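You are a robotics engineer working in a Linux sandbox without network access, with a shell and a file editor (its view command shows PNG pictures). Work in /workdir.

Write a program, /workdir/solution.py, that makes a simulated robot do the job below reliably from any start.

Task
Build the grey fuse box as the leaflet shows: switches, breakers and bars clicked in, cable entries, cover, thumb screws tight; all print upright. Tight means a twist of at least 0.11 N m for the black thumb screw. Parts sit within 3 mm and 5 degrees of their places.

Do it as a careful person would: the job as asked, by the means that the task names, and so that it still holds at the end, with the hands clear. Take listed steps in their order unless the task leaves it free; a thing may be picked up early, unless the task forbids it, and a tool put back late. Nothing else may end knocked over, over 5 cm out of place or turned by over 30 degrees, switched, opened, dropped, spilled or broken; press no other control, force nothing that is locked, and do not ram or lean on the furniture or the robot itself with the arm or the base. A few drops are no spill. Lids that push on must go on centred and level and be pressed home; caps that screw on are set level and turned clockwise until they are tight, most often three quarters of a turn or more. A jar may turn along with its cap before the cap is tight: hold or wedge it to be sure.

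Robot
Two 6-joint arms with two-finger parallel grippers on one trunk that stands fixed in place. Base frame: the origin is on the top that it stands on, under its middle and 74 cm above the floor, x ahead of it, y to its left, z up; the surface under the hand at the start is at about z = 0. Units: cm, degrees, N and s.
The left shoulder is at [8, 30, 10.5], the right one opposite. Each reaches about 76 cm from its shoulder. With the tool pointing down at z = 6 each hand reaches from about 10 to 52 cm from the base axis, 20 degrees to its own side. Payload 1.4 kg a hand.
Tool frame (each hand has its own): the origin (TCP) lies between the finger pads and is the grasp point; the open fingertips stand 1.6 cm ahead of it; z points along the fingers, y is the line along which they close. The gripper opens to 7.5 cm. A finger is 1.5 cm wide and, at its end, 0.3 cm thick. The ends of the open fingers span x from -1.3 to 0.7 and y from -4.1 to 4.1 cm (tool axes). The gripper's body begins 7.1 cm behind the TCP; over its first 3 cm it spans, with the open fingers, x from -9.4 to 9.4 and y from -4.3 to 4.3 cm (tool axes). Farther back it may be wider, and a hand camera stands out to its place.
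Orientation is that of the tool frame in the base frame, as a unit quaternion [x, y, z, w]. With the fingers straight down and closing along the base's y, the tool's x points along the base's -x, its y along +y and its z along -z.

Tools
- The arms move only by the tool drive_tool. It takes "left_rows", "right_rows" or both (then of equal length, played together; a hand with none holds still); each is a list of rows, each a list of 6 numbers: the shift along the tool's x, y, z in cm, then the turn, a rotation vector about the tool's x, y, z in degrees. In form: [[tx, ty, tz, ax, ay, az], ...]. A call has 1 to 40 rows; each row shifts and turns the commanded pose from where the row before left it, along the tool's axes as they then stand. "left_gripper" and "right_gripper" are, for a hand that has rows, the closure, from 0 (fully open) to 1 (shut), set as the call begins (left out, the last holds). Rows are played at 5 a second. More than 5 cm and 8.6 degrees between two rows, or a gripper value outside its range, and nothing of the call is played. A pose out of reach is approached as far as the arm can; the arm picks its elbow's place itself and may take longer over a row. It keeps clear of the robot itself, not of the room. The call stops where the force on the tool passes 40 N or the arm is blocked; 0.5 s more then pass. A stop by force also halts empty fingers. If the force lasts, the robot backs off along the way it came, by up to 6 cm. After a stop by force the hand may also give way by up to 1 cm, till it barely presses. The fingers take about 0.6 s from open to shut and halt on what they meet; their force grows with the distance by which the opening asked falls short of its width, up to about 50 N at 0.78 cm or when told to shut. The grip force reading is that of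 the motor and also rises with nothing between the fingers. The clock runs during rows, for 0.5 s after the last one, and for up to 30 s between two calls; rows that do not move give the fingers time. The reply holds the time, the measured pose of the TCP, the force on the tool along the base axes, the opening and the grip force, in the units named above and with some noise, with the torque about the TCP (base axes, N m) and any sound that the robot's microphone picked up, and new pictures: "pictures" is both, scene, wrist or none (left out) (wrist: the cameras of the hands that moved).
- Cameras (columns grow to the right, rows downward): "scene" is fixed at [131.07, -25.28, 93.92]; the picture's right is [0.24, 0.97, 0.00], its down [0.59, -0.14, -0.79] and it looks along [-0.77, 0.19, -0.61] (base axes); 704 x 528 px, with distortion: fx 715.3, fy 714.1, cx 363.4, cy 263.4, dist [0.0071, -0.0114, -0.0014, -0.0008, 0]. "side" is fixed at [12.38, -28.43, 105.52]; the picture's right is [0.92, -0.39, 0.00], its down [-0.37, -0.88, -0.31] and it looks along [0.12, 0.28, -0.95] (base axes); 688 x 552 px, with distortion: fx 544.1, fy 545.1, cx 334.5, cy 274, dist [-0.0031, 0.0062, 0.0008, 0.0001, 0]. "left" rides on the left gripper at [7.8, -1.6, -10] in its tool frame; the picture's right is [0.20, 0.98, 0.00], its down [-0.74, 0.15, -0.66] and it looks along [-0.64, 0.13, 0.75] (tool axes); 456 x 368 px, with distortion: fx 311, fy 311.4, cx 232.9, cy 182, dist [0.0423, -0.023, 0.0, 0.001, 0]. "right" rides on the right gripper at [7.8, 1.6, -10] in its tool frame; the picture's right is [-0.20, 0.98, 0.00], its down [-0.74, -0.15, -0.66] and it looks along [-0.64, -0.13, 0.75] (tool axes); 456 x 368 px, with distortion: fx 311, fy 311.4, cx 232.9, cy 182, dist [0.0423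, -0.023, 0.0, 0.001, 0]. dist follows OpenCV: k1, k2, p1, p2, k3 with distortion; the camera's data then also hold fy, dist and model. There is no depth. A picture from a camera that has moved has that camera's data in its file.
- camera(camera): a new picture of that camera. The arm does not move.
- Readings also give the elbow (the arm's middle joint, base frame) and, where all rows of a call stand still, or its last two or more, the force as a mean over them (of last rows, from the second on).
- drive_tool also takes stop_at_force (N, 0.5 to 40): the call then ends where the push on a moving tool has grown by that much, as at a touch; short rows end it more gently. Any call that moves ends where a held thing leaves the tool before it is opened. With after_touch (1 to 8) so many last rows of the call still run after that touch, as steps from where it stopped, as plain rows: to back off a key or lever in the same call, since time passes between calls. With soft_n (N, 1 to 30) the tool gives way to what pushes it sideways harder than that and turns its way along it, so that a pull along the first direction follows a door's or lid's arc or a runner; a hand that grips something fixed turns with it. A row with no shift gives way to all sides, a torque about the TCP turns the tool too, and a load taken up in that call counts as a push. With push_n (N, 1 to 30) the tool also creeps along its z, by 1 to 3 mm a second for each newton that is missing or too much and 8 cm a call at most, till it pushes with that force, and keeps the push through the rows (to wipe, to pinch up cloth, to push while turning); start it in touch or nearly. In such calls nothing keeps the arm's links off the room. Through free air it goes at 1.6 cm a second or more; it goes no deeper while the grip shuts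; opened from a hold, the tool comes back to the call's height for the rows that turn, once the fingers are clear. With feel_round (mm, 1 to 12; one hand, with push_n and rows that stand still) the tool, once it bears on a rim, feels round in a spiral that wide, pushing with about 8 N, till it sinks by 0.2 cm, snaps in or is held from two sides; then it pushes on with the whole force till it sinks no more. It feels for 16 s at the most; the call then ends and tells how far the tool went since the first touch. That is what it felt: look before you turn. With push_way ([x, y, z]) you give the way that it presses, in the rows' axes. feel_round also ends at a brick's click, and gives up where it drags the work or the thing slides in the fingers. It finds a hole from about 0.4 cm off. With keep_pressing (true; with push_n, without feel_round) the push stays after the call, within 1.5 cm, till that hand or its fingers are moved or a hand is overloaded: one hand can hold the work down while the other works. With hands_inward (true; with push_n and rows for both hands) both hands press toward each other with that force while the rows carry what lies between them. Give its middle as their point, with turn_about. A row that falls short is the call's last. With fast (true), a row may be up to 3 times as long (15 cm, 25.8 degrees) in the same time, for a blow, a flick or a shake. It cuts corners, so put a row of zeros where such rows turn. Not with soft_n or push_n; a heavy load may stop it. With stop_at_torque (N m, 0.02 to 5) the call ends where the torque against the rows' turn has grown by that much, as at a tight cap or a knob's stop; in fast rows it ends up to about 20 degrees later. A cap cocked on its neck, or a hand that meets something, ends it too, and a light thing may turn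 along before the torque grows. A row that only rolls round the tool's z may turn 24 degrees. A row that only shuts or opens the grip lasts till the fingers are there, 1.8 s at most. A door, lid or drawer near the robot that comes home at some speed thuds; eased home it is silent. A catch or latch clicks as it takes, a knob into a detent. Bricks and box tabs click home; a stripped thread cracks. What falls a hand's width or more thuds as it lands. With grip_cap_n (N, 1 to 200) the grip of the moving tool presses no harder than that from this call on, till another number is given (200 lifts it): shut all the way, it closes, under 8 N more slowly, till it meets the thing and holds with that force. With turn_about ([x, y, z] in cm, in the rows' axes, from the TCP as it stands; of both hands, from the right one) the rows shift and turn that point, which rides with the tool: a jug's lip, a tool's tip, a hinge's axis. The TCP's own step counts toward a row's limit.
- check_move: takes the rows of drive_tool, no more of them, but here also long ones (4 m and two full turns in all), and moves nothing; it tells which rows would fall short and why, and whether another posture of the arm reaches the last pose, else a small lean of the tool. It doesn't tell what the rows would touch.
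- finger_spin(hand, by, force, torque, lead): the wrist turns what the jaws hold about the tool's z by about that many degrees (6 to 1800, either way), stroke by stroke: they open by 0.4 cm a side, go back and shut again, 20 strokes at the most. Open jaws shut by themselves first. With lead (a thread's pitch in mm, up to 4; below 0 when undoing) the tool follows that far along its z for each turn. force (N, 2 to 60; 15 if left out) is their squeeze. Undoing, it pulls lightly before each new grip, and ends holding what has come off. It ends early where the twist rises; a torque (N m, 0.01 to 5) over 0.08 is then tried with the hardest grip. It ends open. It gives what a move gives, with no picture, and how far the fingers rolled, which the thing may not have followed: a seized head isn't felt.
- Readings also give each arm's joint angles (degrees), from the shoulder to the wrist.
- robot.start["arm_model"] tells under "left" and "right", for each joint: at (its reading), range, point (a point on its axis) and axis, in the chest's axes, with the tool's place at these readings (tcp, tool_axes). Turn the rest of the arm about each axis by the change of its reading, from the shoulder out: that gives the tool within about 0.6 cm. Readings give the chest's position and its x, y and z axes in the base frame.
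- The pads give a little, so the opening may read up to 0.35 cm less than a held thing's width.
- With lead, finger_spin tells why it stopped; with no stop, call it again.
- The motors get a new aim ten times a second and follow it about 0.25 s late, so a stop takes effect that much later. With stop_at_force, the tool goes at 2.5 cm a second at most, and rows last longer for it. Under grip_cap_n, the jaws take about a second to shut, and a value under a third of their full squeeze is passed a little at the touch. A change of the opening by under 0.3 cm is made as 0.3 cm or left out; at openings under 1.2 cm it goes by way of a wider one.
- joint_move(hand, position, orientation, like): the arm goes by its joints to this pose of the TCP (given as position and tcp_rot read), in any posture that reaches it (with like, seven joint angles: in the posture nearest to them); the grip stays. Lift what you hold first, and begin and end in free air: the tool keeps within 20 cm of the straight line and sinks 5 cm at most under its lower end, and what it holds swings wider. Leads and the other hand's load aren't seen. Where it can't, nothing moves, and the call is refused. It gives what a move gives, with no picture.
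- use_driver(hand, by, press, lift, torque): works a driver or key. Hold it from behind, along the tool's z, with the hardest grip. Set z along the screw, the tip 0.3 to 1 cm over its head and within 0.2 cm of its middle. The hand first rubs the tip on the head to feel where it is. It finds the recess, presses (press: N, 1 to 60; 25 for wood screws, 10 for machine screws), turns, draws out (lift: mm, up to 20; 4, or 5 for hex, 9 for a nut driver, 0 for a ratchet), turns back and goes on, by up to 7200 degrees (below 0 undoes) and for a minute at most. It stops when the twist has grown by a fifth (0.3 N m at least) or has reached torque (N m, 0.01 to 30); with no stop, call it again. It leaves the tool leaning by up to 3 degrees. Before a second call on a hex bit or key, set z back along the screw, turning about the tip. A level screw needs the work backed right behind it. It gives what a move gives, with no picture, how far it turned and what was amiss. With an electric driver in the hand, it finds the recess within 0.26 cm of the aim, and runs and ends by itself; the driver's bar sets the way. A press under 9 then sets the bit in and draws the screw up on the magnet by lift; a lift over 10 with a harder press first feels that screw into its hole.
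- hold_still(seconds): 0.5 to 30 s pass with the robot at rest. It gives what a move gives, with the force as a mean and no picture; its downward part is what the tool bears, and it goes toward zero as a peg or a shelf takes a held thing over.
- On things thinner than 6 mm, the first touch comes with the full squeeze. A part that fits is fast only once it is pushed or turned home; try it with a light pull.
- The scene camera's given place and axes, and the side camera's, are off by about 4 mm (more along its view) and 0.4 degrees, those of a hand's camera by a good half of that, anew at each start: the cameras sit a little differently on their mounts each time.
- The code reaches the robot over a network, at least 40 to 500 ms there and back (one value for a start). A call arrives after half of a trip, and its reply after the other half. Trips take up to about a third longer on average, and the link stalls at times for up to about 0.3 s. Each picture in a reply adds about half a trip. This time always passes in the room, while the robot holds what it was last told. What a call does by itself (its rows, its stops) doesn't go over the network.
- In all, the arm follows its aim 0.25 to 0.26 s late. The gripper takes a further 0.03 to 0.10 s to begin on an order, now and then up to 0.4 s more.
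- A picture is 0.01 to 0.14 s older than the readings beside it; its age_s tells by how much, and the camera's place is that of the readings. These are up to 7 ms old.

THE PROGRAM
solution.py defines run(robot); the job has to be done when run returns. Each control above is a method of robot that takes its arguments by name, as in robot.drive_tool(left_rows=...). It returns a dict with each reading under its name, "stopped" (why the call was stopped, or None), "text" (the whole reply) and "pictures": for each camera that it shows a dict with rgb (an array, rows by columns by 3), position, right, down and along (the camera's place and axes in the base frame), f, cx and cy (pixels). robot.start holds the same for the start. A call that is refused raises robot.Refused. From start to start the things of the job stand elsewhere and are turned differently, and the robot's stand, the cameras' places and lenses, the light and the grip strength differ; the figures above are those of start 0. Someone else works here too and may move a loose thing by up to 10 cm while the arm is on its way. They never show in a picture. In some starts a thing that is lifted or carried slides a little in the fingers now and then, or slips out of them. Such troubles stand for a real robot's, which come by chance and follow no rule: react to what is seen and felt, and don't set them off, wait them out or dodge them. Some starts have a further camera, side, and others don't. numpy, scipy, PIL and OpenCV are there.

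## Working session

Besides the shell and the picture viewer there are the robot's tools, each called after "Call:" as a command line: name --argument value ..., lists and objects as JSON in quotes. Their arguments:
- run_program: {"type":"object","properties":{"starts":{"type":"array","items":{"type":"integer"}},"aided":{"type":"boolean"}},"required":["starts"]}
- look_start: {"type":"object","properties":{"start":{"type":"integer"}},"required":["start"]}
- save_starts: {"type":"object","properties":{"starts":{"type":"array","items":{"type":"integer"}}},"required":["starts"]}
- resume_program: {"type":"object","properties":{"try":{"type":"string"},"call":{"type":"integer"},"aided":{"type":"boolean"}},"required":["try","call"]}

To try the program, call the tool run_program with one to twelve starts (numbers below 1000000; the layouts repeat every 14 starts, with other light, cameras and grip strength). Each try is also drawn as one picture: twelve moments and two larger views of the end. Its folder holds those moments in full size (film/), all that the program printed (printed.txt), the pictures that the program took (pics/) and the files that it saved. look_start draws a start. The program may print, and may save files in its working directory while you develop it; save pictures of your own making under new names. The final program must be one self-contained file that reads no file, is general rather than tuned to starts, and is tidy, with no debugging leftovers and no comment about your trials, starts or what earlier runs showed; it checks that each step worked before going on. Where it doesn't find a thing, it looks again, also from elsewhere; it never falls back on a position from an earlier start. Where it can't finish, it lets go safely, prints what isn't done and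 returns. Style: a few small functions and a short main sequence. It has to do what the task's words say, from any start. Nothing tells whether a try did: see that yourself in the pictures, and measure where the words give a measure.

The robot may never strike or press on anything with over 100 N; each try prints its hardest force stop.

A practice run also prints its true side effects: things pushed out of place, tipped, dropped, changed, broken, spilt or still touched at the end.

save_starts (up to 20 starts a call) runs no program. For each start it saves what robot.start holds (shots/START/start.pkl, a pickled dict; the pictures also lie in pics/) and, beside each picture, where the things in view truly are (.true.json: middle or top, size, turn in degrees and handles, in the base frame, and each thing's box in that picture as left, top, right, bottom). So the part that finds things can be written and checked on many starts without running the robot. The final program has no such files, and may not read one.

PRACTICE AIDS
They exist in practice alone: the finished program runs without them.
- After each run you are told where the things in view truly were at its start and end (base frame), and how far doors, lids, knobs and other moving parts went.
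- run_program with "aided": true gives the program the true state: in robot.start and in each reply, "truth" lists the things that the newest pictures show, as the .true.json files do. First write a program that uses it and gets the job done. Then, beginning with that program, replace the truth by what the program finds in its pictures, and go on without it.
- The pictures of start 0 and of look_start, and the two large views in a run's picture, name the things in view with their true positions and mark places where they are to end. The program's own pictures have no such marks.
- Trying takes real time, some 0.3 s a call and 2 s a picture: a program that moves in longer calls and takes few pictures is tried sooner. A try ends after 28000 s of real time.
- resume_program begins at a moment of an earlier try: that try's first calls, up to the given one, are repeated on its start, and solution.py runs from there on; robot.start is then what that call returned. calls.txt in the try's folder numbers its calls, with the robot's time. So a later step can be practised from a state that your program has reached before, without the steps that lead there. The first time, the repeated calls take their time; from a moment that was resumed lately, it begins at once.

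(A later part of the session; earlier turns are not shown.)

```bash
cd /workdir; cat src/g_bench.py src/h_plan.py
```

```text
# ---------------------------------------------------------------- what lies on the bench

NUDGES = pose(place=0.5 * np.r_[[0 * Z], np.eye(3), -np.eye(3)])


class Part:
    def __init__(self, kind, colour, place, score=0.0):
        self.kind, self.colour, self.pose, self.score, self.failures = kind, colour, place, score, 0

    @property
    def item(self):
        return self.kind.shapes[self.colour], self.pose

    @property
    def centre(self):
        return carry(self.pose, self.kind.shape.centre)

    def level(self):
        """Stands the part flat on the board."""
        self.pose = pose(turn(Z, angles(self.pose[:3, :3])[2]), (*self.pose[:2, 3], BOARD_TOP))

    def drop(self, relief):
        """Lets the part come down on what lies under it."""
        self.pose = shift(z=-max(relief.gap(carry(self.pose, self.kind.shape.points)), -0.8)) @ self.pose


def identify(views, kind, place, others, spread=(1.5, 1.5, 0.35, 6, 6, 10)):
    """Fits a part from a first guess, and picks the colour and the way round that suit the pictures best."""
    first = np.clip((0.1 * kind.shape.radius + 0.4 * len(views) - 0.2) * views[-1].focal[0] / views[-1].depth(place[:3, 3]), 5, 16).round()
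    places, edges = fit(views, (kind.shape, place), others, spread, (first, 0.5 * first + 2, 4, 3, 2))
    choices = [Part(kind, next(iter(kind.shapes)), places[-1])]
    for flip in kind.flips * (edges > 0.3):
        agreement, colour = max((hue_agreement(views, shape, places @ flip, others), colour) for colour, shape in kind.shapes.items())
        fitted, edges = fit(views, (kind.shapes[colour], places[-1] @ flip), others, spread, (6, 4, 2))
        choices.append(Part(kind, colour, fitted[-1], edges * agreement))
    return max(choices, key=lambda part: part.score)


def patches(evidence, size, least):
    """Pixels amid the patches of about this radius, the densest first."""
    density = cv2.blur(cv2.blur(np.float32(evidence > 0), (int(size) + 1,) * 2), (int(size / 2) + 1,) * 2)
    while density.max() > least:
        pixel = np.array(cv2.minMaxLoc(density)[3])
        cv2.circle(density, pixel, int(1.3 * size), 0, -1)
        yield pixel


def silhouette_matches(view, evidence, pixel, solids, places):
    """How well the solids cover a patch and no more in each of many poses, with the best shift in pixels for each."""
    outlines = [view.pixels(carry(places, corners)) - pixel for corners in solids]
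    zoom = 14 / max(np.abs(spots).max() for spots in outlines)
    window = cv2.warpAffine(evidence, np.c_[3 * zoom * np.eye(2), 76 - 3 * zoom * pixel], (153, 153))
    windows = np.lib.stride_tricks.sliding_window_view(cv2.resize(window, (51, 51), interpolation=cv2.INTER_AREA), (33, 33))
    kernels = []
    for index in range(len(places)):
        mask = painted([49 + 3 * zoom * spots[index] for spots in outlines], (99, 99)).astype(np.float32)
        ring = cv2.dilate(mask, np.ones((11, 11))) - mask
        kernels.append(cv2.resize(6 * mask / mask.sum() - 3 * ring / ring.sum(), (33, 33), interpolation=cv2.INTER_AREA))
    scores = np.reshape(kernels, (len(places), -1)) @ windows.reshape(19 * 19, -1).T
    return scores.max(1), (np.transpose(divmod(scores.argmax(1), 19))[:, ::-1] - 9) / zoom


def guesses(view, kind, hue, known, ground):
    """For each patch of one hue: how well a part of this kind would explain it, and the likeliest poses."""
    solids = next(found for shape in kind.shapes.values() if (found := [c for c, colour in shape.solids if hue_of(colour) == hue]))
    mark = (np.concatenate(solids).min(0) + np.concatenate(solids).max(0)) / 2
    radius = norm(np.concatenate(solids) - mark).max()
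    evidence = np.float32(np.where(view.hue == hue, 1, -1) * (1 - cv2.dilate(view.silhouette(known + [view.hand]), np.ones((5, 5)))))
    attitudes = (turn(Z, np.arange(0, 360, 10 if radius < 9 else 5))[:, None] @ kind.signs[hue]).reshape(-1, 3, 3)
    above = -carry(pose(attitudes), kind.shape.corners - mark)[..., 2].min(1, keepdims=True)

    def placed(pixels):
        spots = view.at_height(pixels, above + BOARD_TOP)
        return pose(attitudes, view.at_height(pixels, above + ground(spots)[:, None])) @ pose(place=-mark)

    least_density, least_match = (0.04, -0.15) if hue > Hue.DARK else (0.12, 0.3)
    for pixel in patches(evidence, radius * view.focal[0] / max(view.eye[2] - 4, 8), least_density):
        spot = view.at_height(pixel, 3)
        if (np.abs(spot[:2] - (31, 2)) < (28, 45)).all() and norm(spot - view.eye) < 42:
            scores, shifts = silhouette_matches(view, evidence, pixel, solids, placed(pixel))
            if scores.max() > least_match:
                pixel = pixel + shifts[scores.argmax()]
                scores, shifts = silhouette_matches(view, evidence, pixel, solids, placed(pixel))
                places, best = placed(pixel + shifts), []
                for index in np.argsort(-scores)[:40]:
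                    if all(norm(angles(attitudes[index] @ attitudes[other].T)) > 25 for other in best):
                        best.append(index)
                yield scores.max(), places[best[:5]]


def box_guesses(view):
    """Poses of the box that would explain a blue and a green patch as its two sockets."""
    def middles(mask):
        outlines, _ = cv2.findContours(cv2.dilate(np.uint8(mask), np.ones((3, 3))), cv2.RETR_EXTERNAL, cv2.CHAIN_APPROX_SIMPLE)
        frames = [cv2.minAreaRect(np.float32(view.at_height(spots[:, 0], 2)[:, :2])) for spots in outlines]
        return [np.r_[middle, BOARD_TOP] for middle, size, _ in frames if 4 < max(size) < 10]

    for blue, green in itertools.product(middles(view.tone[..., 1] < -0.15), middles((view.tone[..., 2] > 0.22) & (view.tone[..., 1] < 0.4))):
        if abs(norm(green - blue) - (SOCKETS[GREEN] - SOCKETS[BLUE])) < 2:
            yaw = np.degrees(np.arctan2(*(green - blue)[1::-1]))
            yield pose(turn(Z, yaw), (blue + green) / 2) @ shift(-np.mean(list(SOCKETS.values())), -6.7)


def solve_offsets(arms, sightings):
    """Sets the joint offsets that make the sightings of the box agree best; gives the box's pose."""
    seen = {arm: [(view.reading, inv(view.tool) @ place) for view, place in sightings if view.arm is arm] for arm in arms}
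    if not all(seen.values()):
        raise Trouble("the fuse box is not in sight")

    def misses(x):
        out = []
        for arm, errors in zip(arms, x[3:].reshape(-1, 9)):
            arm.adjust(errors)
            readings, places = map(np.array, zip(*seen[arm]))
            error = twist(inv(box(x)) @ forward(arm.shoulder, readings + arm.offsets) @ places)
            out += [(error / np.repeat((0.12, 0.25), 3)).ravel(), errors / np.repeat((0.6, 3, 0.25), 3)]
        return np.concatenate(out)

    def box(x):
        return pose(turn(Z, x[2]), (x[0], x[1], BOARD_TOP))

    best = max(sightings, key=lambda pair: pair[0].shows((BOX.shape, pair[1])))[1]
    x = least_squares(misses, np.r_[best[:2, 3], angles(best[:3, :3])[2], np.zeros(18)], loss="soft_l1").x
    misses(x)
    return box(x)


def calibrate(arms, views):
    """Finds the box and calibrates the arms on all the views that show it."""
    def sightings(starts, spread):
        fits = [(view, identify([view], BOX, place, [], spread)) for view, place in starts if view.shows((BOX.shape, place)) > 0.3]
        return [(view, part.pose) for view, part in fits if part.score > 0.42]

    starts = [(view, place) for view in views for place in box_guesses(view)]
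    for spread in ((3, 3, 3, 6, 6, 6), (1, 1, 1, 2, 2, 2)):
        box = solve_offsets(arms, sightings(starts, spread))
        for view in views:
            view.aim()
        starts = [(view, box) for view in views]
    return box


def far_wall(views, box):
    """Heights for what stands behind the board, such as the leaflet: it is wherever no bare wood was seen."""
    spots = np.dstack([np.moveaxis(np.indices(Relief.SIZE), 0, -1) * Relief.CELL + Relief.CORNER, np.zeros(Relief.SIZE)])
    free = (carry(inv(box), spots)[..., 1] < 14) | (np.abs(spots[..., 1]) > 38)
    for view in views:
        wood = cv2.erode(np.uint8((view.hue == Hue.WOOD) & (view.fingers == 0)), np.ones((7, 7)))
        free |= cv2.remap(wood, np.float32(view.pixels(spots)), None, cv2.INTER_NEAREST) > 0
    wall = cv2.morphologyEx(np.uint8(~free), cv2.MORPH_OPEN, cv2.getStructuringElement(cv2.MORPH_ELLIPSE, (45, 45)))
    return np.minimum(4 * Relief.CELL * cv2.distanceTransform(wall, cv2.DIST_L2, 3), 27)


class Bench:
    """The box with what is mounted in it, and the loose parts as they were last seen."""

    def __init__(self, box, views):
        self.box, self.parts, self.mounted = Part(BOX, GREY, box), [], []
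        self.ground = Relief([(BOARD, box)])
        self.surroundings = np.maximum(self.ground.height, far_wall(views, box))

    def relief(self, without=None):
        return Relief(self.items(without), self.surroundings)

    def items(self, without=None):
        return [(STAND, pose())] + [part.item for part in [self.box] + self.parts if part is not without]

    def missing(self, kind):
        return kind.count - sum(part.kind is kind for part in self.parts + self.mounted)

    def join(self, part, seat):
        """Makes a part one with the box."""
        self.parts.remove(part)
        self.mounted.append(part)
        solids = self.box.kind.shape.solids + [(carry(seat, corners), colour) for corners, colour in part.item[0].solids]
        self.box.kind = Kind(BOX.name, 1, {GREY: solids}, spacing=0.5)

    def has_room(self, kind, place):
        """Whether a part of this kind is missing, and would not lie inside another here."""
        core = carry(place, (kind.shape.points[::5] + kind.shape.centre) / 2)
        return self.missing(kind) > 0 and all((shape.distance(carry(inv(at), core)) < 0).mean() < 0.1 for shape, at in self.items())

    def judge(self, views, kind, places, without=None, **options):
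        """Parts fitted from some guesses, the likeliest first; one that would hover in the air is less likely."""
        others, relief = self.items(without), self.relief(without)
        found = [identify(views, kind, place, others, **options) for place in places]
        for part in found:
            part.score *= np.exp(-max(0, relief.gap(carry(part.pose, kind.shape.points)) - 0.3) ** 2 / 0.7)
        return sorted(found, key=lambda part: -part.score)

    def confirm(self, views, view, kind, places):
        """The best of some guesses at a part, judged in the view they come from and in the best other one."""
        tries = self.judge([view], kind, places)
        best, good = tries[0], [part.pose for part in tries if part.score > max(0.3, 0.7 * tries[0].score)]
        best.score *= 0.75 * min(1, view.shows(best.item) + 0.2)
        witness = max((other for other in views if other is not view), default=None, key=lambda other: other.shows(best.item) - norm(other.eye - best.centre) / 60)
        if witness and witness.shows(best.item) + view.shows(best.item) > 1.2:
            best = max([best] + self.judge([witness, view], kind, good), key=lambda part: part.score)
        return best

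    def review(self, views, part):
        """The likeliest account of a part in close views: where it was, a little beside that, or lying in another way."""
        kind, spread = part.kind, (1, 1, 0.4, 6, 6, 10)
        best, = self.judge(views, kind, [part.pose], part, spread=spread)
        if best.score < 0.75:
            starts = list(NUDGES @ part.pose)
            for view, hue in itertools.product(views, kind.signs):
                for _, places in guesses(view, kind, hue, self.items(part), self.relief(part).under):
                    starts += [place for place in places if norm(carry(place, kind.shape.centre) - part.centre) < 2 + kind.shape.radius / 2]
            best = self.judge(views, kind, starts, part, spread=spread)[0]
        return best

    def gone(self, views):
        """The loose parts that should show plainly in the views, and do not."""
        def absent(view, part):
            good, total = view.hue_votes(part.item, self.items(part))
            return good.sum() < 0.25 * total.sum() - 25

        clear = {part: [view for view in views if view.shows(part.item) > 0.9 and norm(view.eye - part.centre) < 36] for part in self.parts}
        return [part for part in self.parts if clear[part] and all(absent(view, part) for view in clear[part])]

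    def search(self, views):
        """Adds the missing parts that the views show: clear cases at once, doubtful ones at the end."""
        doubtful, ground = [], self.relief() if self.mounted else self.ground
        for hue, *kinds in SIGNS:
            leads = [(match, view, kind, places) for kind in kinds if self.missing(kind) for view in views
                     for match, places in guesses(view, kind, hue, self.items(), ground.under)]
            for m, view, kind, places in sorted(leads, key=lambda lead: -lead[0])[:30]:
                if self.has_room(kind, places[0]):
                    part = self.confirm(views, view, kind, places)
                    DEBUG.append((view, part, m))
                    if part.score > 0.55 and self.has_room(kind, part.pose):
                        self.parts.append(part)
                    elif part.score > 0.3:
                        doubtful.append(part)
        for part in sorted(doubtful, key=lambda part: -part.score):
            if self.has_room(part.kind, part.pose):
                self.parts.append(part)

DEBUG = []
SIGNS = ((Hue.PALE, COVER), (Hue.RED, SWITCH), (Hue.YELLOW, BREAKER), (Hue.BLUE, BREAKER), (Hue.DARK, SWITCH), (Hue.PALE, SWITCH, BREAKER),
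         (Hue.GREEN, BAR), (Hue.BLUE, BAR), (Hue.DARK, ENTRY, SCREW))

# ---------------------------------------------------------------- planning grips

PAD = np.array([(x, 0, z) for z in np.arange(1.5, -0.6, -0.2) for x in np.arange(0.5, -1.3, -0.2) if x > z - 2.2])
BACK_OFF = 4.5


@functools.cache
def grips(kind):
    """The ways to pinch a part: tool poses in its frame, their widths, and how poor a hold each is."""
    found = []
    for axis, face in kind.faces:
        middle, size, flat = face.mean(0), np.ptp(face, axis=0), np.arange(3) != axis
        fingers = np.concatenate([skin(corners, 0.3) for corners, _ in hand_shape(size[axis] + 0.3).solids[1:]])
        fingers = fingers[fingers[:, 2] > -3]
        for spin, roll in itertools.product(range(0, 360, 10), (0, 180)):
            square = pose(np.roll(np.eye(3), axis - 1, 0) @ turn(Y, spin) @ turn(Z, roll), middle)
            for aside, back in itertools.product((-0.3, 0.1, 0.5), (0.2, 0.7, 1.2)):
                frame = square @ shift(aside, 0, -back)
                pad = (carry(frame, PAD) - middle)[:, flat]
                pad = pad[(np.abs(pad) < size[flat] / 2).all(1)]
                if len(pad) >= 12 and kind.shape.distance(carry(frame, fingers)).min() > 0.1:
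                    found.append((frame, size[axis], 25 / len(pad) + 0.5 * norm(pad.mean(0))))
    return tuple(map(np.array, zip(*found)))


def resting(kind, attitudes, spots):
    """Poses in which a part stands on the ground with its middle over the spots."""
    corners = carry(pose(attitudes), kind.shape.corners - kind.shape.centre)
    return pose(attitudes, spots - corners[..., 2].min(-1)[..., None] * Z) @ pose(place=-kind.shape.centre)


def parks(bench, relief, kind):
    """Poses in which a part can be put down on level, free ground."""
    x, y = np.indices(Relief.SIZE) * Relief.CELL + Relief.CORNER[:, None, None]
    free = (relief.height < bench.ground.height + 0.1) & (x > 11) & (x < 52) & (np.abs(y - bench.box.pose[1, 3]) < 37)
    space = Relief.CELL * sum(cv2.distanceTransform(np.uint8(free & (np.abs(relief.height - level) < 0.1)), cv2.DIST_L2, 5) for level in (0, BOARD_TOP))
    attitudes = (turn(Z, np.arange(0, 360, 30 if len(kind.twins) != 2 else 20))[:, None] @ kind.rests).reshape(-1, 3, 3)
    attitudes = attitudes[:len(attitudes) // 2] if len(kind.twins) == 2 else attitudes
    places, unused = [], np.minimum(space, kind.shape.radius + 2) - norm(np.dstack([x - 30, y])) / 50
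    while unused.max() > 2:
        cell = np.unravel_index(unused.argmax(), Relief.SIZE)
        unused[norm(np.dstack([x - x[cell], y - y[cell]])) < 7] = 0
        poses = resting(kind, attitudes, np.array([x[cell], y[cell], relief.height[cell]]))
        cells = Relief.cells(carry(poses, kind.shape.points[::3]))
        places += list(poses[space[cells[..., 0], cells[..., 1]].min(1) > 1])
    return places


def holds(arm, relief, tools, widths, lift, seating):
    """Which of some tool poses an arm could take, how awkward each is, and a first idea of the play it has.

    One camera measures distance badly, so at a seat it has to look down steeply."""
    steep = -tools[:, 2, :3] @ arm.mount[:3, 2]
    chosen = np.flatnonzero((tools[:, 2, 2] < -0.4) & (np.abs(tools[:, 2, 1]) < 0.45) & (steep > 0.45 * seating - 0.1 * (not seating)))
    tools = tools[chosen]
    q = joints(arm.shoulder, np.array([tools, tools @ shift(z=-1.5), pose(place=lift) @ tools]))
    spare = slack(q - arm.offsets).min(0) * ~folds_up(arm, q[0]) - 2
    chosen, tools, spare = chosen[spare > 0], tools[spare > 0], spare[spare > 0]
    play = np.zeros(len(chosen))
    for width in np.unique(widths[chosen]):
        play[widths[chosen] == width] = relief.room(carry(tools[widths[chosen] == width], hand_cloud(arm.side, round(width + 0.5, 1), 9)))
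    cost = 6 / (spare + 2) + 3 * (1 + tools[:, 2, 2]) + 3 * np.abs(tools[:, 2, 1]) + 1.5 * (1 - steep[chosen])
    return chosen[play > 0], cost[play > 0], np.minimum(play[play > 0], 0.4)


def finger_room(arm, relief, item, tool, width):
    """The play that the hand has on its way to a grip and in it, and the opening that gives the most."""
    q = np.array([posture(arm, tool @ shift(z=-back)) for back in (0, 2, BACK_OFF)])

    def play(opening):
        clouds = arm_cloud(arm, q, opening)
        return min(relief.room(clouds).min(), 2 * item[0].distance(carry(inv(item[1]), clouds[0])).min(), (opening - width) / 2)

    best, opening = max((play(opening), opening) for opening in np.minimum(width + np.array([0.5, 1.2, 2.2]), OPENING).round(1))
    best = min(best, relief.room(arm_cloud(arm, q[0], round(width - 0.2, 1))))
    return best if best > 0 and arm.may_take([q[2], q[0], posture(arm, tool @ shift(z=0.7))]) else 0, opening


def plan(bench, arms, part, seats, failed, holder=None):
    """The cheapest chain of grips that takes a part to a seat, by way of places to put it down.

    Places and grips are the nodes of a graph, whose links are checked closely only once they lie on the best path.
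    The first grip may be askew: the part then rights itself between the closing fingers.
    Tool poses like those that have failed are shunned."""
    kind, relief = part.kind, bench.relief(part)
    frames, widths, poorness = grips(kind)
    starts = [(place, skew) for place in part.pose @ kind.twins for skew in range(-30, 31, 10) if not holder]
    if holder:
        frames, widths, poorness = np.r_[frames, [inv(part.pose) @ holder.tool]], np.r_[widths, holder.width + 0.2], np.r_[poorness, 1]
    places, links = [(seat, 0) for seat in seats] + starts + [(park, 0) for park in parks(bench, relief, kind)], []

    def tools(at, grip=slice(None)):
        return places[at][0] @ frames[grip] @ (pose(turn(X, places[at][1]), Z) @ shift(z=-1))

    for (at, (place, skew)), (side, arm) in itertools.product(enumerate(places), enumerate(arms)):
        chosen, cost, play = holds(arm, relief, tools(at), widths, place[:3, :3] @ kind.way_in if at < len(seats) else Z, at < len(seats))
        for tool in failed:
            unlike = twist(inv(tool) @ tools(at, chosen)) / np.repeat((2, 25), 3) if len(chosen) else np.zeros((0, 6))
            cost += 4 * np.exp(-norm(unlike) ** 2)
        links.append([at + 0 * chosen, len(places) + side * len(frames) + chosen, cost + poorness[chosen] + (skew / 8) ** 2, play])
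    at, node, cost, play = map(np.concatenate, zip(*links))
    sources = [len(places) + (arms.index(holder) + 1) * len(frames) - 1] if holder else len(seats) + np.arange(len(starts))
    checked = {}
    while True:
        weights = 1 + (cost + 0.3 / (play + 1e-9)) * np.where(at < len(seats), 2, 1)
        graph = coo_matrix((weights, (at, node)), (len(places) + len(arms) * len(frames),) * 2)
        total, onward, _ = csgraph.dijkstra(graph, False, range(len(seats)), True, limit=1e3, min_only=True)
        path = [min(sources, key=total.__getitem__)]
        if total[path[0]] == np.inf:
            raise Trouble(f"no way to take the {kind.name} to its place")
        while path[-1] >= len(seats):
            path.append(onward[path[-1]])
        chain = [np.flatnonzero((at == min(ends)) & (node == max(ends)))[0] for ends in zip(path, path[1:])]
        if checked.keys() >= set(chain):
            DEBUG.append((len(places), len(at), len(checked), total[path[0]]))
            DEBUG.append([checked[link] for link in chain])
            return checked[chain[0]]
        for link in set(chain) - checked.keys():
            side, grip = divmod(node[link] - len(places), len(frames))
            hold = checked[link] = SimpleNamespace(arm=arms[side], place=places[at[link]][0], tool=tools(at[link], grip), grip=frames[grip],
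                                                   width=widths[grip], seat=at[link] < len(seats), skew=places[at[link]][1])
            play[link], hold.opening = finger_room(hold.arm, relief, (kind.shape, hold.place), hold.tool, hold.width)
            hold.play = play[link]
```

```bash
cd /workdir; cat src/i_job.py; cat dev/exp4.py dev/rig.py; cat solution.py
```

```text
# ---------------------------------------------------------------- looking about

UNKNOWN = Shape([(block(8, 58, -46, 48, 0, 9.3), GREY), (prism(1, -34, 20, [(50, 0), (64, 27), (80, 27), (80, 0)]), GREY)], 5)
SURVEY = {"left": [(30, 36), (46, 36), (48, 20), (30, 20), (36, 3), (47, 4), (26, 2), (14, 14), (12, 0)],
          "right": [(16, -35), (30, -30), (44, -26), (52, -10), (34, 0), (24, -8), (20, -22), (12, -10)]}


class Scout:
    """Both arms and what they know of the bench."""

    def __init__(self, robot):
        self.arms = [Arm(robot, side) for side in SHOULDER]
        relief, views = Relief([(UNKNOWN, pose()), (STAND, pose())]), []
        for arm in self.arms:
            arm.play(forward(arm.shoulder, sweep(arm, arm.q, raised(arm, arm.q, 6))))
            arm.travel(HOME[arm.side], relief)
        for arm in self.arms:
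            views += [self.look_at(arm, np.r_[spot, 2], 31, relief) for spot in SURVEY[arm.side]]
            for count in range(3):
                views.append(self.look_at(arm, np.array([36, 1, 2]), 28, relief, views[len(views) - count:]))
        self.bench = Bench(calibrate(self.arms, views), views)
        self.bench.search(views)

    def move(self, arm, goal, relief, **options):
        """Takes one arm to a posture, once the other is out of the way."""
        for other in self.arms:
            if other is not arm and np.abs(other.q - HOME[other.side]).max() > 12:
                other.travel(HOME[other.side], relief)
        arm.travel(goal, relief, **options)

    def look_at(self, arm, target, distance, relief, earlier=()):
        goal = next(viewpoints(arm, target, distance, relief, earlier), None)
        if goal is None:
            raise Trouble("no clear place to look from")
        self.move(arm, goal, relief, opening=OPENING)
        return arm.look()

    def look_round(self, target, distance, count):
        arm, views, relief = self.arms[int(target[1] < 0)], [], self.bench.relief()
        for _ in range(count):
            views.append(self.look_at(arm, target, distance, relief, views))
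        return views

    def examine(self, part):
        """Looks closely at a part from two sides, and tells whether it is there. What has gone is looked for nearby."""
        views = self.look_round(part.centre, 16 + part.kind.shape.radius, 2)
        found = self.bench.review(views, part)
        there = found.score > 0.3
        if there:
            part.pose, part.colour, part.score = found.pose, found.colour, found.score
        gone = [other for other in self.bench.gone(views) if other is not part] + [part] * (not there)
        for other in gone:
            views += self.look_round(other.centre, 32, 3)
            self.bench.parts.remove(other)
        if gone or any(self.bench.missing(kind) for kind in LOOSE):
            self.bench.search(views)
        return there

    def find(self, kind, colour):
        """A loose part of this kind and colour, freshly seen."""
        for _ in range(5):
            loose = [part for part in self.bench.parts if part.kind is kind]
            for part in sorted(loose, key=lambda part: 2 * (part.colour != colour) + 0.5 * part.failures - part.score):
                if part in self.bench.parts and (part.colour == colour or not self.bench.missing(kind)) and self.examine(part) and part.colour == colour:
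                    return part
            if self.bench.missing(kind):
                self.bench.search([self.look_at(arm, np.r_[spot + np.random.uniform(-3, 3, 2), 2], 31, self.bench.relief())
                                   for arm in self.arms for spot in SURVEY[arm.side]])
        raise Trouble(f"no {kind.name} is to be found")

    def follow(self, view, part, spread=(0.5, 0.5, 0.3, 2, 2, 4), starts=NUDGES, axes=np.eye(3)):
        """Brings a part's pose up to date with a view; gives the share of its edges that show where they should."""
        best = None, -1
        for number, start in enumerate(starts @ part.pose):
            (place,), score = fit([view], (part.item[0], start), self.bench.items(part), spread, (12, 7, 4, 3, 2), axes)
            best = (place, score) if score > best[1] + 0.04 else best
            if best[1] > 0.62:
                break
        part.pose, part.score = best
        return part.score

    def follow_box(self, view):
        if self.follow(view, self.bench.box, (0.3, 0.3, 0.3, 0.5, 0.5, 0.7)) < 0.33:
            raise Trouble("the fuse box is not where it was")

    def find_box(self):
        """Looks at the box from above and, if it has moved, tries places ever farther from the old one."""
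        box, best = self.bench.box, (None, 0.35)
        box.level()
        view, = self.look_round(box.centre, 34, 1)
        for x, y, yaw in sorted(itertools.product(range(-10, 11, 2), range(-10, 11, 2), (0, -1, 1, -2, 2)), key=norm):
            start = box.pose @ pose(turn(Z, 10 * yaw), (x, y, 0))
            (place,), score = fit([view], (box.item[0], start), [], (2, 2, 0.3, 1, 1, 8), (14, 8, 4, 2))
            best = (place, score) if score > best[1] else best
            if best[1] > 0.55:
                break
        if best[0] is None:
            raise Trouble("the fuse box is not to be found")
        box.pose = best[0]
        box.level()


# ---------------------------------------------------------------- handling parts

SLIDES = np.array([pose(turn(Y, swing), (x, 0, z + 1)) @ shift(z=-1) for x, z, swing in (
    (0, 0, 0), (0, 0.5, 0), (0.5, 0, 0), (-0.5, 0, 0), (0, 0, 12), (0, 0, -12), (0.5, 0.5, 0), (-0.5, 0.5, 0), (0, 1, 0), (0, -0.5, 0))])


class Fitter(Scout):
    """Takes parts to their seats. held is the pose of a part in the frame of the tool that holds it, gap its width there."""
    held = None

    def pick(self, part, hold):
        arm, relative = hold.arm, inv(part.pose) @ hold.tool
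        self.move(arm, posture(arm, hold.tool @ shift(z=-BACK_OFF)), self.bench.relief(), opening=hold.opening)
        for back in (2.2, 0):
            view = arm.look()
            if self.follow(view, part) < 0.15 or part in self.bench.gone([view]):
                raise Trouble(f"the {part.kind.name} has moved")
            arm.steer(part.pose @ relative @ shift(z=-back), min(0.2, 0.5 * hold.play + 0.05))
        offset = twist(inv(part.pose @ relative) @ arm.tool)
        if norm(offset[:3]) > 0.5:
            raise Trouble(f"the fingers met something beside the {part.kind.name}")
        offset *= (1, 0, 1, 0, 1, 0)
        self.held, self.gap = inv(hold.grip @ pose(turn(offset[3:]), offset[:3])), hold.width
        arm.grip(0)
        self.check_width(arm, part)
        arm.play(forward(arm.shoulder, np.array([raised(arm, arm.q, height) for height in (0.7, 1.5, 3)])))
        self.check_hold(arm, part)

    def check_width(self, arm, part):
        if not -0.55 < arm.width - self.gap < 0.25:
            raise Trouble(f"the {part.kind.name} is not rightly in the fingers")

    def check_hold(self, arm, part):
        """Looks how the part lies between the fingers, where it may have slid."""
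        self.check_width(arm, part)
        view, tool, part.pose = arm.look(), arm.tool, arm.tool @ self.held
        self.follow(view, part, (0.4, 0.06, 0.4, 1, 6, 1), tool @ SLIDES @ inv(tool), tool[:3, :3])
        self.held = inv(tool) @ part.pose
        return view

    def bring(self, arm, part, place):
        load = carry(self.held, part.kind.shape.points)
        self.move(arm, posture(arm, place @ inv(self.held)), self.bench.relief(part), load=load)

    def let_go(self, arm, opening):
        self.held = None
        arm.grip(opening)
        arm.play(forward(arm.shoulder, np.array([posture(arm, arm.tool @ shift(z=-back)) for back in (1, 2, 3, BACK_OFF)])))

    def park(self, part, hold):
        arm = hold.arm
        self.bring(arm, part, shift(z=2) @ hold.place)
        self.check_hold(arm, part)
        arm.steer(shift(z=-0.8) @ hold.place @ inv(self.held), give=0.8)
        part.pose = arm.tool @ self.held
        part.drop(self.bench.relief(part))
        self.let_go(arm, hold.opening)

    def recover(self, part, hold):
        """After a mishap: puts back what the hand still holds, and gets the hand clear."""
        arm = hold.arm
        try:
            if self.held is not None:
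                self.check_width(arm, part)
                arm.steer(shift(z=1) @ arm.tool)
                return self.park(part, hold)
        except Trouble:
            part.pose = arm.tool @ self.held
            part.drop(self.bench.relief(part))
        self.let_go(arm, arm.width + 1 if self.held is not None and arm.width > 0.2 else arm.width)

    def line_up(self, arm, part, seat):
        """Sees the held part and the box in one picture, and steers the part to a pose in the box's frame."""
        self.follow_box(self.check_hold(arm, part))
        return arm.steer(self.bench.box.pose @ seat @ inv(self.held), 0.1)

    def off_seat(self, place, seat):
        return twist(inv(self.bench.box.pose @ seat) @ place)

    def slip_in(self, arm, seat, side):
        """Gets a cable entry into its narrow cut-out: one corner first, sideways till it touches, then level."""
        corner = shift(1.74 * side)
        steps = [(-0.3, 3.3, 10), (-0.3, 2.3, 10), (-0.05, 2.3, 10), (0.2, 2.3, 10), (0.2, 2.1, 5), (0.15, 1.8, 1), (0.1, 1.4, 0)]
        path = [self.bench.box.pose @ seat @ shift(x * side, 0, z) @ corner @ pose(turn(Y, tilt * side)) @ inv(corner) @ inv(self.held)
                for x, z, tilt in steps]
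        arm.steer(path[0], 0.1)
        arm.steer(path[1], 0.1, 0.6)
        arm.play(path[2:])

    def press_home(self, arm, part, seat):
        """Presses a part that is nearly in its seat; tells whether it clicked or, if it has no catch, went all the way."""
        for force in part.kind.forces:
            if not arm.snapped:
                arm.push((arm.tool @ self.held)[:3, 3], force)
        print("   pressed", arm.snapped, self.off_seat(arm.tool @ self.held, seat))
        return arm.snapped or len(part.kind.forces) < 2 and self.off_seat(arm.tool @ self.held, seat)[2] < 0.4

    def insert(self, part, hold, seat):
        arm, way_in = hold.arm, np.array(part.kind.way_in)
        seat = min(seat @ part.kind.twins, key=lambda twin: np.abs(self.bench.box.pose @ twin - hold.place).max())
        self.bring(arm, part, hold.place @ pose(place=way_in + 2 * Z))
        self.line_up(arm, part, seat @ pose(place=way_in))
        arm.snapped = False
        for attempt, miss in enumerate(MISSES):
            aim = pose(place=miss) @ seat
            self.line_up(arm, part, aim @ shift(z=way_in[2] - 0.4))
            if part.kind is ENTRY:
                self.slip_in(arm, seat, (-1) ** attempt)
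            self.line_up(arm, part, aim)
            print("   lowered", self.off_seat(arm.tool @ self.held, seat))
            if self.off_seat(arm.tool @ self.held, seat)[2] < 0.6 and self.press_home(arm, part, seat):
                part.pose = self.bench.box.pose @ seat
                return self.let_go(arm, hold.opening)
            arm.steer(shift(z=0.6) @ arm.tool)
        arm.steer(self.bench.box.pose @ seat @ pose(place=way_in) @ inv(self.held))
        raise Trouble(f"the {part.kind.name} does not go in")

    def sits(self, part, seat):
        """Whether a part, as last seen, is in a seat."""
        off = min(self.off_seat(part.pose, seat @ part.kind.twins), key=lambda off: norm(off[3:]))
        print("   sits?", off)
        return norm(off[:3]) < 0.7 and norm(off[3:5]) < 7 and (abs(off[5]) < 7 or part.kind is SCREW)

    def mount(self, kind, colour, seat):
        """Takes one part to its seat, putting it down and gripping it anew as often as need be."""
        failed = []
        while len(failed) < 10:
            part, first, hold = self.find(kind, colour), None, None
            try:
                first = hold = plan(self.bench, self.arms, part, self.bench.box.pose @ seat @ kind.twins, failed)
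                self.pick(part, hold)
                hold = plan(self.bench, self.arms, part, self.bench.box.pose @ seat @ kind.twins, failed, hold.arm)
                if not hold.seat:
                    self.park(part, hold)
                    failed.append(pose())
                    continue
                self.insert(part, hold, seat)
                view = hold.arm.look()
                self.follow_box(view)
                self.follow(view, part)
                if self.sits(part, seat) or hold.arm.snapped:
                    self.bench.box.level()
                    return part
            except Trouble as trouble:
                print("Trouble:", trouble)
                if first:
                    self.recover(part, first)
            part.failures += 1
            failed.append(hold.tool if hold else pose())
            if hold and hold.seat:
                self.find_box()
        raise Trouble(f"the {kind.name} could not be mounted")


MISSES = [(0, 0, 0), (0, 0, 0), (-0.1, 0.1, 0), (0.1, -0.1, 0), (-0.1, -0.1, 0), (0.1, 0.1, 0)]
LOOSE = (SWITCH, BREAKER, BAR, ENTRY, COVER, SCREW)
MODULES = ((SWITCH, RED, -6.3), (SWITCH, BLACK, -2.7), *((BREAKER, BLUE if slot < 3 else YELLOW, 1.8 * slot) for slot in range(5)))
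STEPS = ([(kind, colour, shift(x, 0, 0.7)) for kind, colour, x in MODULES] + [(BAR, colour, shift(x, 6.7, 0.4)) for colour, x in SOCKETS.items()]
         + [(ENTRY, BLACK, shift(x, -9.35, 0.8)) for x in (-4, 4)] + [(COVER, WHITE, shift(z=3.6))] + [(SCREW, BLACK, shift(*post, 5.35)) for post in POSTS])
from rig import *
def spin(F,part,robot):
    B=F.bench; relief=B.relief(part); spins=np.arange(0,-720,-8.0)
    def circle(): return pose(turn(Z,spins)@turn(X,180),carry(B.box.pose@F.seat,2.95*Z))
    best=[]
    for arm in F.arms:
        tools=circle(); q=np.array([posture(arm,t) for t in tools]); lean=norm(twist(inv(tools)@forward(arm.shoulder,q))[:,3:])
        ok=(lean<3.1)&(slack(q-arm.offsets)>1)&(relief.room(arm_cloud(arm,q,3.6))>0.1)&~folds_up(arm,q)
        print(arm.side,''.join(str(int(l/1.4)) if o else '.' for o,l in zip(ok[:45],lean)))
        run=[np.argmin(np.r_[ok[i:i+26],False]) for i in range(45)]
        i=int(np.argmax(run)); best.append((run[i],arm.side,arm,i))
    n,_,arm,i=max(best,key=lambda b:b[:2])
    F.move(arm,posture(arm,shift(z=4)@circle()[i]),B.relief(),opening=3.8)
    def see():
        v=arm.look(); F.follow(v,B.box,(0.3,0.3,0.3,0.5,0.5,0.7)); F.follow(v,part)
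        print('   screw off seat',twist(inv(B.box.pose@F.seat)@part.pose)[:3],'tilt %.1f'%np.degrees(np.arccos(part.pose[2,2])))
    def tq(r): return np.array(r[arm.side+'_torque'])
    def arc(): return forward(arm.shoulder,np.array([posture(arm,t) for t in circle()[i:i+n]]))
    see(); arm.steer(shift(z=2)@arc()[0])
    checkpoint(F,'spin')
    for k in range(22):
        if k%2==0: see()
        path=arc(); arm.steer(path[0]); arm.grip(0,grip_cap_n=10); w=arm.width; t0=tq(arm.reply); a0=arm.tool
        r=arm.play(path[1:],stop_at_torque=0.12); went=angles(a0[:3,:3].T@arm.tool[:3,:3])[2]%360
        print('   stroke',k,'w',w,arm.width,'went %.0f'%went,'tq',t0[2],tq(r)[2],'F',arm.force,'grip',r[arm.side+'_finger_force'],r['stopped'])
        if r['stopped']:
            for cap in (10,20,35,200):
                arm.grip(0,grip_cap_n=cap)
                for j in range(3):
                    a0=arm.tool; r=arm.play([arm.tool@pose(turn(Z,1.5))],rest=3)
                    print('   stall cap',cap,'went %.2f'%angles(a0[:3,:3].T@arm.tool[:3,:3])[2],'tq',tq(r),'w',arm.width,'grip',r[arm.side+'_finger_force'])
                see()
            break
        arm.grip(3.8); arm.play(path[::-1][1:])
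    B.join(part,F.seat); arm.grip(3.8,grip_cap_n=200); F.let_go(arm,3.8)
def probe(robot):
    arms=[Arm(robot,s) for s in SHOULDER]; relief=Relief([(UNKNOWN,pose()),(STAND,pose())]); rng=np.random.default_rng(0); out=[]
    for arm in arms:
        arm.play(forward(arm.shoulder,sweep(arm,arm.q,raised(arm,arm.q,6)))); arm.travel(HOME[arm.side],relief)
    bare=Relief([(STAND,pose())]); t0=time.time()
    while len(out)<1500 and time.time()-t0<700:
        arm=arms[len(out)%2]; c=[arm.shoulder,arm.shoulder,np.zeros(3)][rng.integers(3)]; r=rng.uniform(5,22); a=rng.uniform(-100,100)
        T=pose(turn(Z,rng.uniform(0,360))@turn(Y,180-rng.uniform(0,55))@turn(Z,rng.uniform(0,360)),np.r_[c[:2]+r*turn(Z,a)[:2,0],rng.uniform(1.5,5 if rng.random()<.6 else 22)])
        q=joints(arm.shoulder,T)
        if slack(q)<3 or folds_up(arm,q) or bare.room(arm_cloud(arm,q,3.0))==0: continue
        path=[arm.read]+list(forward(arm.shoulder,np.linspace(arm.q,q,7)[1:]))
        try: rep=robot.check_move(**{arm.side+'_rows':[twist(inv(a)@b).tolist() for a,b in zip(path,path[1:])]})
        except Exception as e: rep={'text':'EXC '+str(e)}
        out.append((arm.side,arm.q,q,rep['text']))
    pickle.dump(out,open('probe.pkl','wb'))
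def run(robot):
    robot=begin(robot)
    if os.getcwd().endswith('210'): return probe(robot)
    F=G.F=Fitter(robot)
    for step in STEPS[9:13+os.getcwd().endswith(('211','219'))]:
        try:
            p=F.mount(*step)
            if p and p.kind is SCREW: spin(F,p,robot)
        except Exception: traceback.print_exc(limit=-3,file=sys.stdout)
"""dev harness: logging robot proxy, checkpoints, snapshots"""
from data import *
import core,sys,os,re,traceback
K={k.name:k for k in NAME.values()}
G=NS(n=0,last=None,F=None,truth=[],verbose=2,quiet=0,pic=0)
def sounds(r):
    t=' '.join(l for l in r['text'].split('\n') if not re.match(r'time_s|left_|right_|chest|(left|right) joints allow|stops so far',l))
    return re.sub(r' \((left|right) hand\): the force on the tool changed by as much as was asked.*?(?=heard|$)',' (touch) ',t)[:420]
_search=Bench.search
def search(self,views):
    n=len(self.parts); _search(self,views); print(' search of %d views:'%len(views),'; '.join('%s %.2f %s t%.0f'%(pname(p),p.score,p.centre.round(1),np.degrees(np.arccos(p.pose[2,2].clip(-1,1)))) for p in self.parts[n:]),'| missing',[k.name for k in LOOSE if self.missing(k)])
class Proxy:
    def __init__(s,robot): s.r=robot; s.start=robot.start; s.Refused=robot.Refused
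    def __getattr__(s,name):
        f=getattr(s.r,name)
        def call(**k):
            r=f(**k); G.n+=1
            if r.get('truth'): G.truth=r['truth']
            if name=='check_move' and 'every row' not in r['text']: print('   check',r['text'][:110])
            if name=='finger_spin': print('   spin',k,r['text'].replace('\n',' ; ')[:1500])
            if name not in('camera','check_move'):
                G.last=r; G.lastn=G.n
                side='right' if 'right_rows' in k or k.get('hand')=='right' else 'left'
                snd=sounds(r)
                if G.verbose>1 or snd or r['stopped']:
                    o={a:b for a,b in k.items() if not a.endswith('_rows')}; rows=np.array(k.get(side+'_rows',np.zeros((0,6))))
                    print('   #%d %.0fs %s%d'%(G.n,r['time_s'],side[0],len(rows)),rows.sum(0)[:3],o or '','at',np.array(r[side+'_position']),'F',np.array(r[side+'_ft_force']),'w',r[side+'_gripper_width'],snd)
            return r
        return call
def state(F):
    B=F.bench
    return dict(arms=[{k:v for k,v in a.__dict__.items() if k not in('robot','reply')} for a in F.arms],box=B.box.pose,parts=[(p.kind.name,p.colour,p.pose,p.score) for p in B.parts],mounted=[(p.kind.name,p.colour,p.seat) for p in B.mounted],
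      rest={k:v for k,v in F.__dict__.items() if k not in('arms','bench')},ground=getattr(B,'origin',B.box.pose),dir=G.dir)
def checkpoint(F,tag=''):
    if not os.path.exists('around.npz'): np.savez_compressed('around.npz',s=F.bench.surroundings.astype(np.float32),g=F.bench.ground.height)
    pickle.dump(state(F),open('ck%04d.pkl'%G.lastn,'wb')); print('== ck',G.lastn,tag)
def fill(B,D):
    B.box=Part(BOX,GREY,D['box']); B.parts=[]; B.mounted=[]
    for k,c,seat in D.get('mounted',[]): B.parts.append(p:=Part(K[k],c,D['box']@seat)); B.join(p,seat)
    for k,c,T,sc,*_ in D['parts']: B.parts.append(Part(K[k],c,T,sc))
    return B
def bench_of(v): return fill(Bench.__new__(Bench),v.D.state)
_join=Bench.join
def join(self,part,seat): part.seat=seat; _join(self,part,seat)
Bench.join=join
def restore(robot,d,n):
    D=pickle.load(open(f'{d}/ck{n:04d}.pkl','rb')); F=Fitter.__new__(Fitter); F.__dict__.update(D['rest']); F.arms=[]
    for a in D['arms']:
        A=Arm.__new__(Arm); A.snapped=False; A.__dict__.update(a); A.robot=robot; F.arms.append(A)
        if robot: A.take(robot.start)
    B=F.bench=Bench.__new__(Bench); Z_=np.load(d+'/around.npz'); B.surroundings=Z_['s']; B.ground=Relief([],Z_['g']); B.box=Part(BOX,GREY,D['box']); B.parts=[]
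    fill(B,D)
    G.n=G.lastn=n; G.F=F
    return F
def look(self):
    r=self.robot.camera(camera=self.side); pic=dict(r['pictures'][self.side]); v=View(pic,self); v.n=G.n; self.snapped|='snap' in r['text']
    if 'heard' in r['text']: print('   camera heard',sounds(r))
    pic['rgb']=cv2.imencode('.jpg',pic['rgb'][...,::-1],[cv2.IMWRITE_JPEG_QUALITY,97,cv2.IMWRITE_JPEG_SAMPLING_FACTOR,cv2.IMWRITE_JPEG_SAMPLING_FACTOR_444])[1]
    pickle.dump(dict(side=self.side,reading=self.reading,width=self.width,mount=self.mount,offsets=self.offsets,shoulder=self.shoulder,pic=pic,truth=r.get('truth'),
        state=state(G.F) if G.F else None),open('v%04d.pkl'%G.n,'wb'))
    return v
def loadview(d,n):
    D=NS(**pickle.load(open(f'{d}/v{n:04d}.pkl','rb'))); a=Stub(); a.__dict__.update({k:getattr(D,k) for k in('side','reading','width','mount','offsets','shoulder')})
    D.pic['rgb']=cv2.imdecode(D.pic['rgb'],1)[...,::-1]; v=View(D.pic,a); v.n=n; v.D=D; return v
def desc(ch,kind): return ' | '.join('%s w%.1f (%.0f,%.0f t%.0f) T%.0f%s p%.1f'%(m.arm.side[0],m.width,*carry(m.place,kind.shape.centre)[:2],np.degrees(np.arccos(m.place[2,2].clip(-1,1))),np.degrees(np.arccos(-m.tool[2,2].clip(-1,1))),' SK%d'%m.skew if m.skew else '',m.play) for m in ch)
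def pname(p): return CN.get(p.colour,'')+' '+p.kind.name
def truth_of(p):
    T=[t for t in G.truth if kind_of(t) is K[p.kind.name]]
    if not T: return ''
    t=min(T,key=lambda t:norm(p.centre-t['centre'])); return 'TRUE %s %s y%d t%d'%(t['name'][:9],t['centre'],t['yaw'],t['tilt'])
_follow=Scout.follow
def follow(self,view,part,*a,**k):
    old=part.pose; c=part.centre; sc=_follow(self,view,part,*a,**k)
    if not G.quiet: note(view,part,old,sc)
    return sc
def note(view,part,old,sc):
    print('  v%d fit %s %.2f at'%(view.n,pname(part),sc),part.centre,'moved',part.centre-carry(old,part.kind.shape.centre),angles(part.pose[:3,:3]@old[:3,:3].T).round(1),truth_of(part))
    pickle.dump((part.kind.name,part.colour,old,part.pose,sc),open('fits%04d.pkl'%view.n,'ab'))
_check=Fitter.check_hold
def check_hold(self,arm,part):
    old=arm.tool@self.held; G.quiet=1
    try: v=_check(self,arm,part)
    finally: G.quiet=0
    note(v,part,old,part.score); return v
_plan=core.plan
def plan(B,arms,part,*a):
    h=_plan(B,arms,part,*a); print(' plan',pname(part),'c%.0f'%DEBUG[-2][-1],desc(DEBUG[-1],part.kind)); return h
_examine=Scout.examine
def examine(self,part):
    if G.last: checkpoint(self,pname(part))
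    c=part.centre; r=_examine(self,part); print(' examined v%d'%G.n,pname(part),'%.2f'%part.score,part.centre,'moved',part.centre-c,'t%.0f'%np.degrees(np.arccos(part.pose[2,2].clip(-1,1))),truth_of(part)); return r
def begin(robot):
    Bench.search=search; core.plan=plan; Fitter.check_hold=check_hold; Scout.examine=examine
    sys.stdout=open('log.txt','w',buffering=1); G.dir=os.getcwd()
    Arm.look=look; Scout.follow=follow
    return Proxy(robot)
import sys
sys.path.insert(0,'/workdir/dev')
def run(robot):
    import exp4; exp4.run(robot)
```

```bash
cd /workdir; ls runs | tail -12; for d in 017_start211 017_start219; do echo == $d; grep -nE "stroke|stall|screw off|fit grey box" runs/$d/log.txt | tail -42 | cut -c1-190; done; cat runs/017_start211/printed.txt | tail -30 | cut -c1-400; ls runs/017_start211 | grep -v "^v0\|^fits\|^ck"
```

```text
014_start1
015_start1
016_start197
016_start199
016_start201
016_start202
016_start203
016_start205
017_start210
017_start211
017_start216
017_start219
== 017_start211
== 017_start219
223:   screw off seat [ 0.28 -0.13 -0.26] tilt 0.7
232:   screw off seat [ 0.26 -0.23 -0.41] tilt 0.6
241:   stroke 0 w 2.4 2.4 went 199 tq 0.03 0.1 F [ 2.9 -4.5  2.4] grip 12.1 None
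248:   stroke 1 w 2.4 2.4 went 200 tq -0.03 0.11 F [ 1.7 -2.   3.5] grip 11.7 None
253:   screw off seat [ 0.31 -0.24 -0.35] tilt 0.7
257:   stroke 2 w 2.4 2.4 went 200 tq 0.0 0.07 F [ 2.2 -4.   2.7] grip 6.5 None
263:   stroke 3 w 2.4 2.4 went 200 tq -0.04 0.09 F [ 1.6 -2.6  3. ] grip 12.2 None
268:   screw off seat [ 0.33 -0.25 -0.39] tilt 0.6
272:   stroke 4 w 2.4 2.4 went 200 tq -0.01 0.11 F [-2.1 -0.3  0.3] grip 12.1 None
280:   stroke 5 w 2.3 2.3 went 199 tq 0.01 0.11 F [ 2.3 -0.2  1.6] grip 11.9 None
285:   screw off seat [ 0.43 -0.26 -0.55] tilt 0.6
289:   stroke 6 w 2.3 2.3 went 199 tq -0.08 0.08 F [ 0.6 -3.2  2.3] grip 14.6 None
295:   stroke 7 w 2.3 2.3 went 200 tq -0.04 0.06 F [ 2.7 -1.9  2.8] grip 6.4 None
300:   screw off seat [ 0.51 -0.31 -0.51] tilt 0.5
304:   stroke 8 w 2.3 2.3 went 200 tq 0.02 0.05 F [ 2.7 -2.1  1.7] grip 13.9 None
310:   stroke 9 w 2.3 2.3 went 200 tq -0.04 0.08 F [ 3.  -3.3  0.7] grip 13.8 None
315:   screw off seat [ 0.52 -0.29 -0.45] tilt 0.5
320:   stroke 10 w 2.3 2.3 went 175 tq -0.04 -0.11 F [-0.3  1.5 -0.2] grip 13.8 stopped in row 23 (left hand): the torque grew by the amount asked; the commanded pose is now the measured one
323:   stall cap 10 went 0.16 tq [-0.01  0.03  0.08] w 2.3 grip 14.6
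325:   stall cap 10 went 0.65 tq [-0.04 -0.11  0.1 ] w 2.3 grip 13.8
327:   stall cap 10 went 1.13 tq [-0.03 -0.02  0.11] w 2.3 grip 14.3
330:   screw off seat [ 0.58 -0.33 -0.46] tilt 0.5
333:   stall cap 20 went 1.46 tq [-0.04 -0.19  0.16] w 2.3 grip 18.1
335:   stall cap 20 went 1.54 tq [-0.03 -0.1   0.17] w 2.3 grip 18.2
337:   stall cap 20 went 1.22 tq [-0.01  0.04  0.23] w 2.3 grip 18.7
340:   screw off seat [ 0.55 -0.24 -0.42] tilt 0.5
343:   stall cap 35 went 1.30 tq [-0.03 -0.22  0.14] w 2.3 grip 34.5
345:   stall cap 35 went 1.14 tq [-0.06 -0.3   0.14] w 2.3 grip 33.8
347:   stall cap 35 went 1.63 tq [-0.11  0.12  0.21] w 2.3 grip 35.0
350:   screw off seat [ 0.39 -0.14 -0.23] tilt 0.5
353:   stall cap 200 went 1.06 tq [-0.13 -0.33  0.17] w 2.3 grip 58.7
355:   stall cap 200 went 1.22 tq [-0.08 -0.39  0.19] w 2.3 grip 59.0
357:   stall cap 200 went 1.47 tq [-0.12 -0.4   0.18] w 2.3 grip 58.2
360:   screw off seat [ 0.27 -0.2  -0.05] tilt 0.5
around.npz
calls.txt
film
film.png
log.txt
pics
printed.txt
solution.py
```

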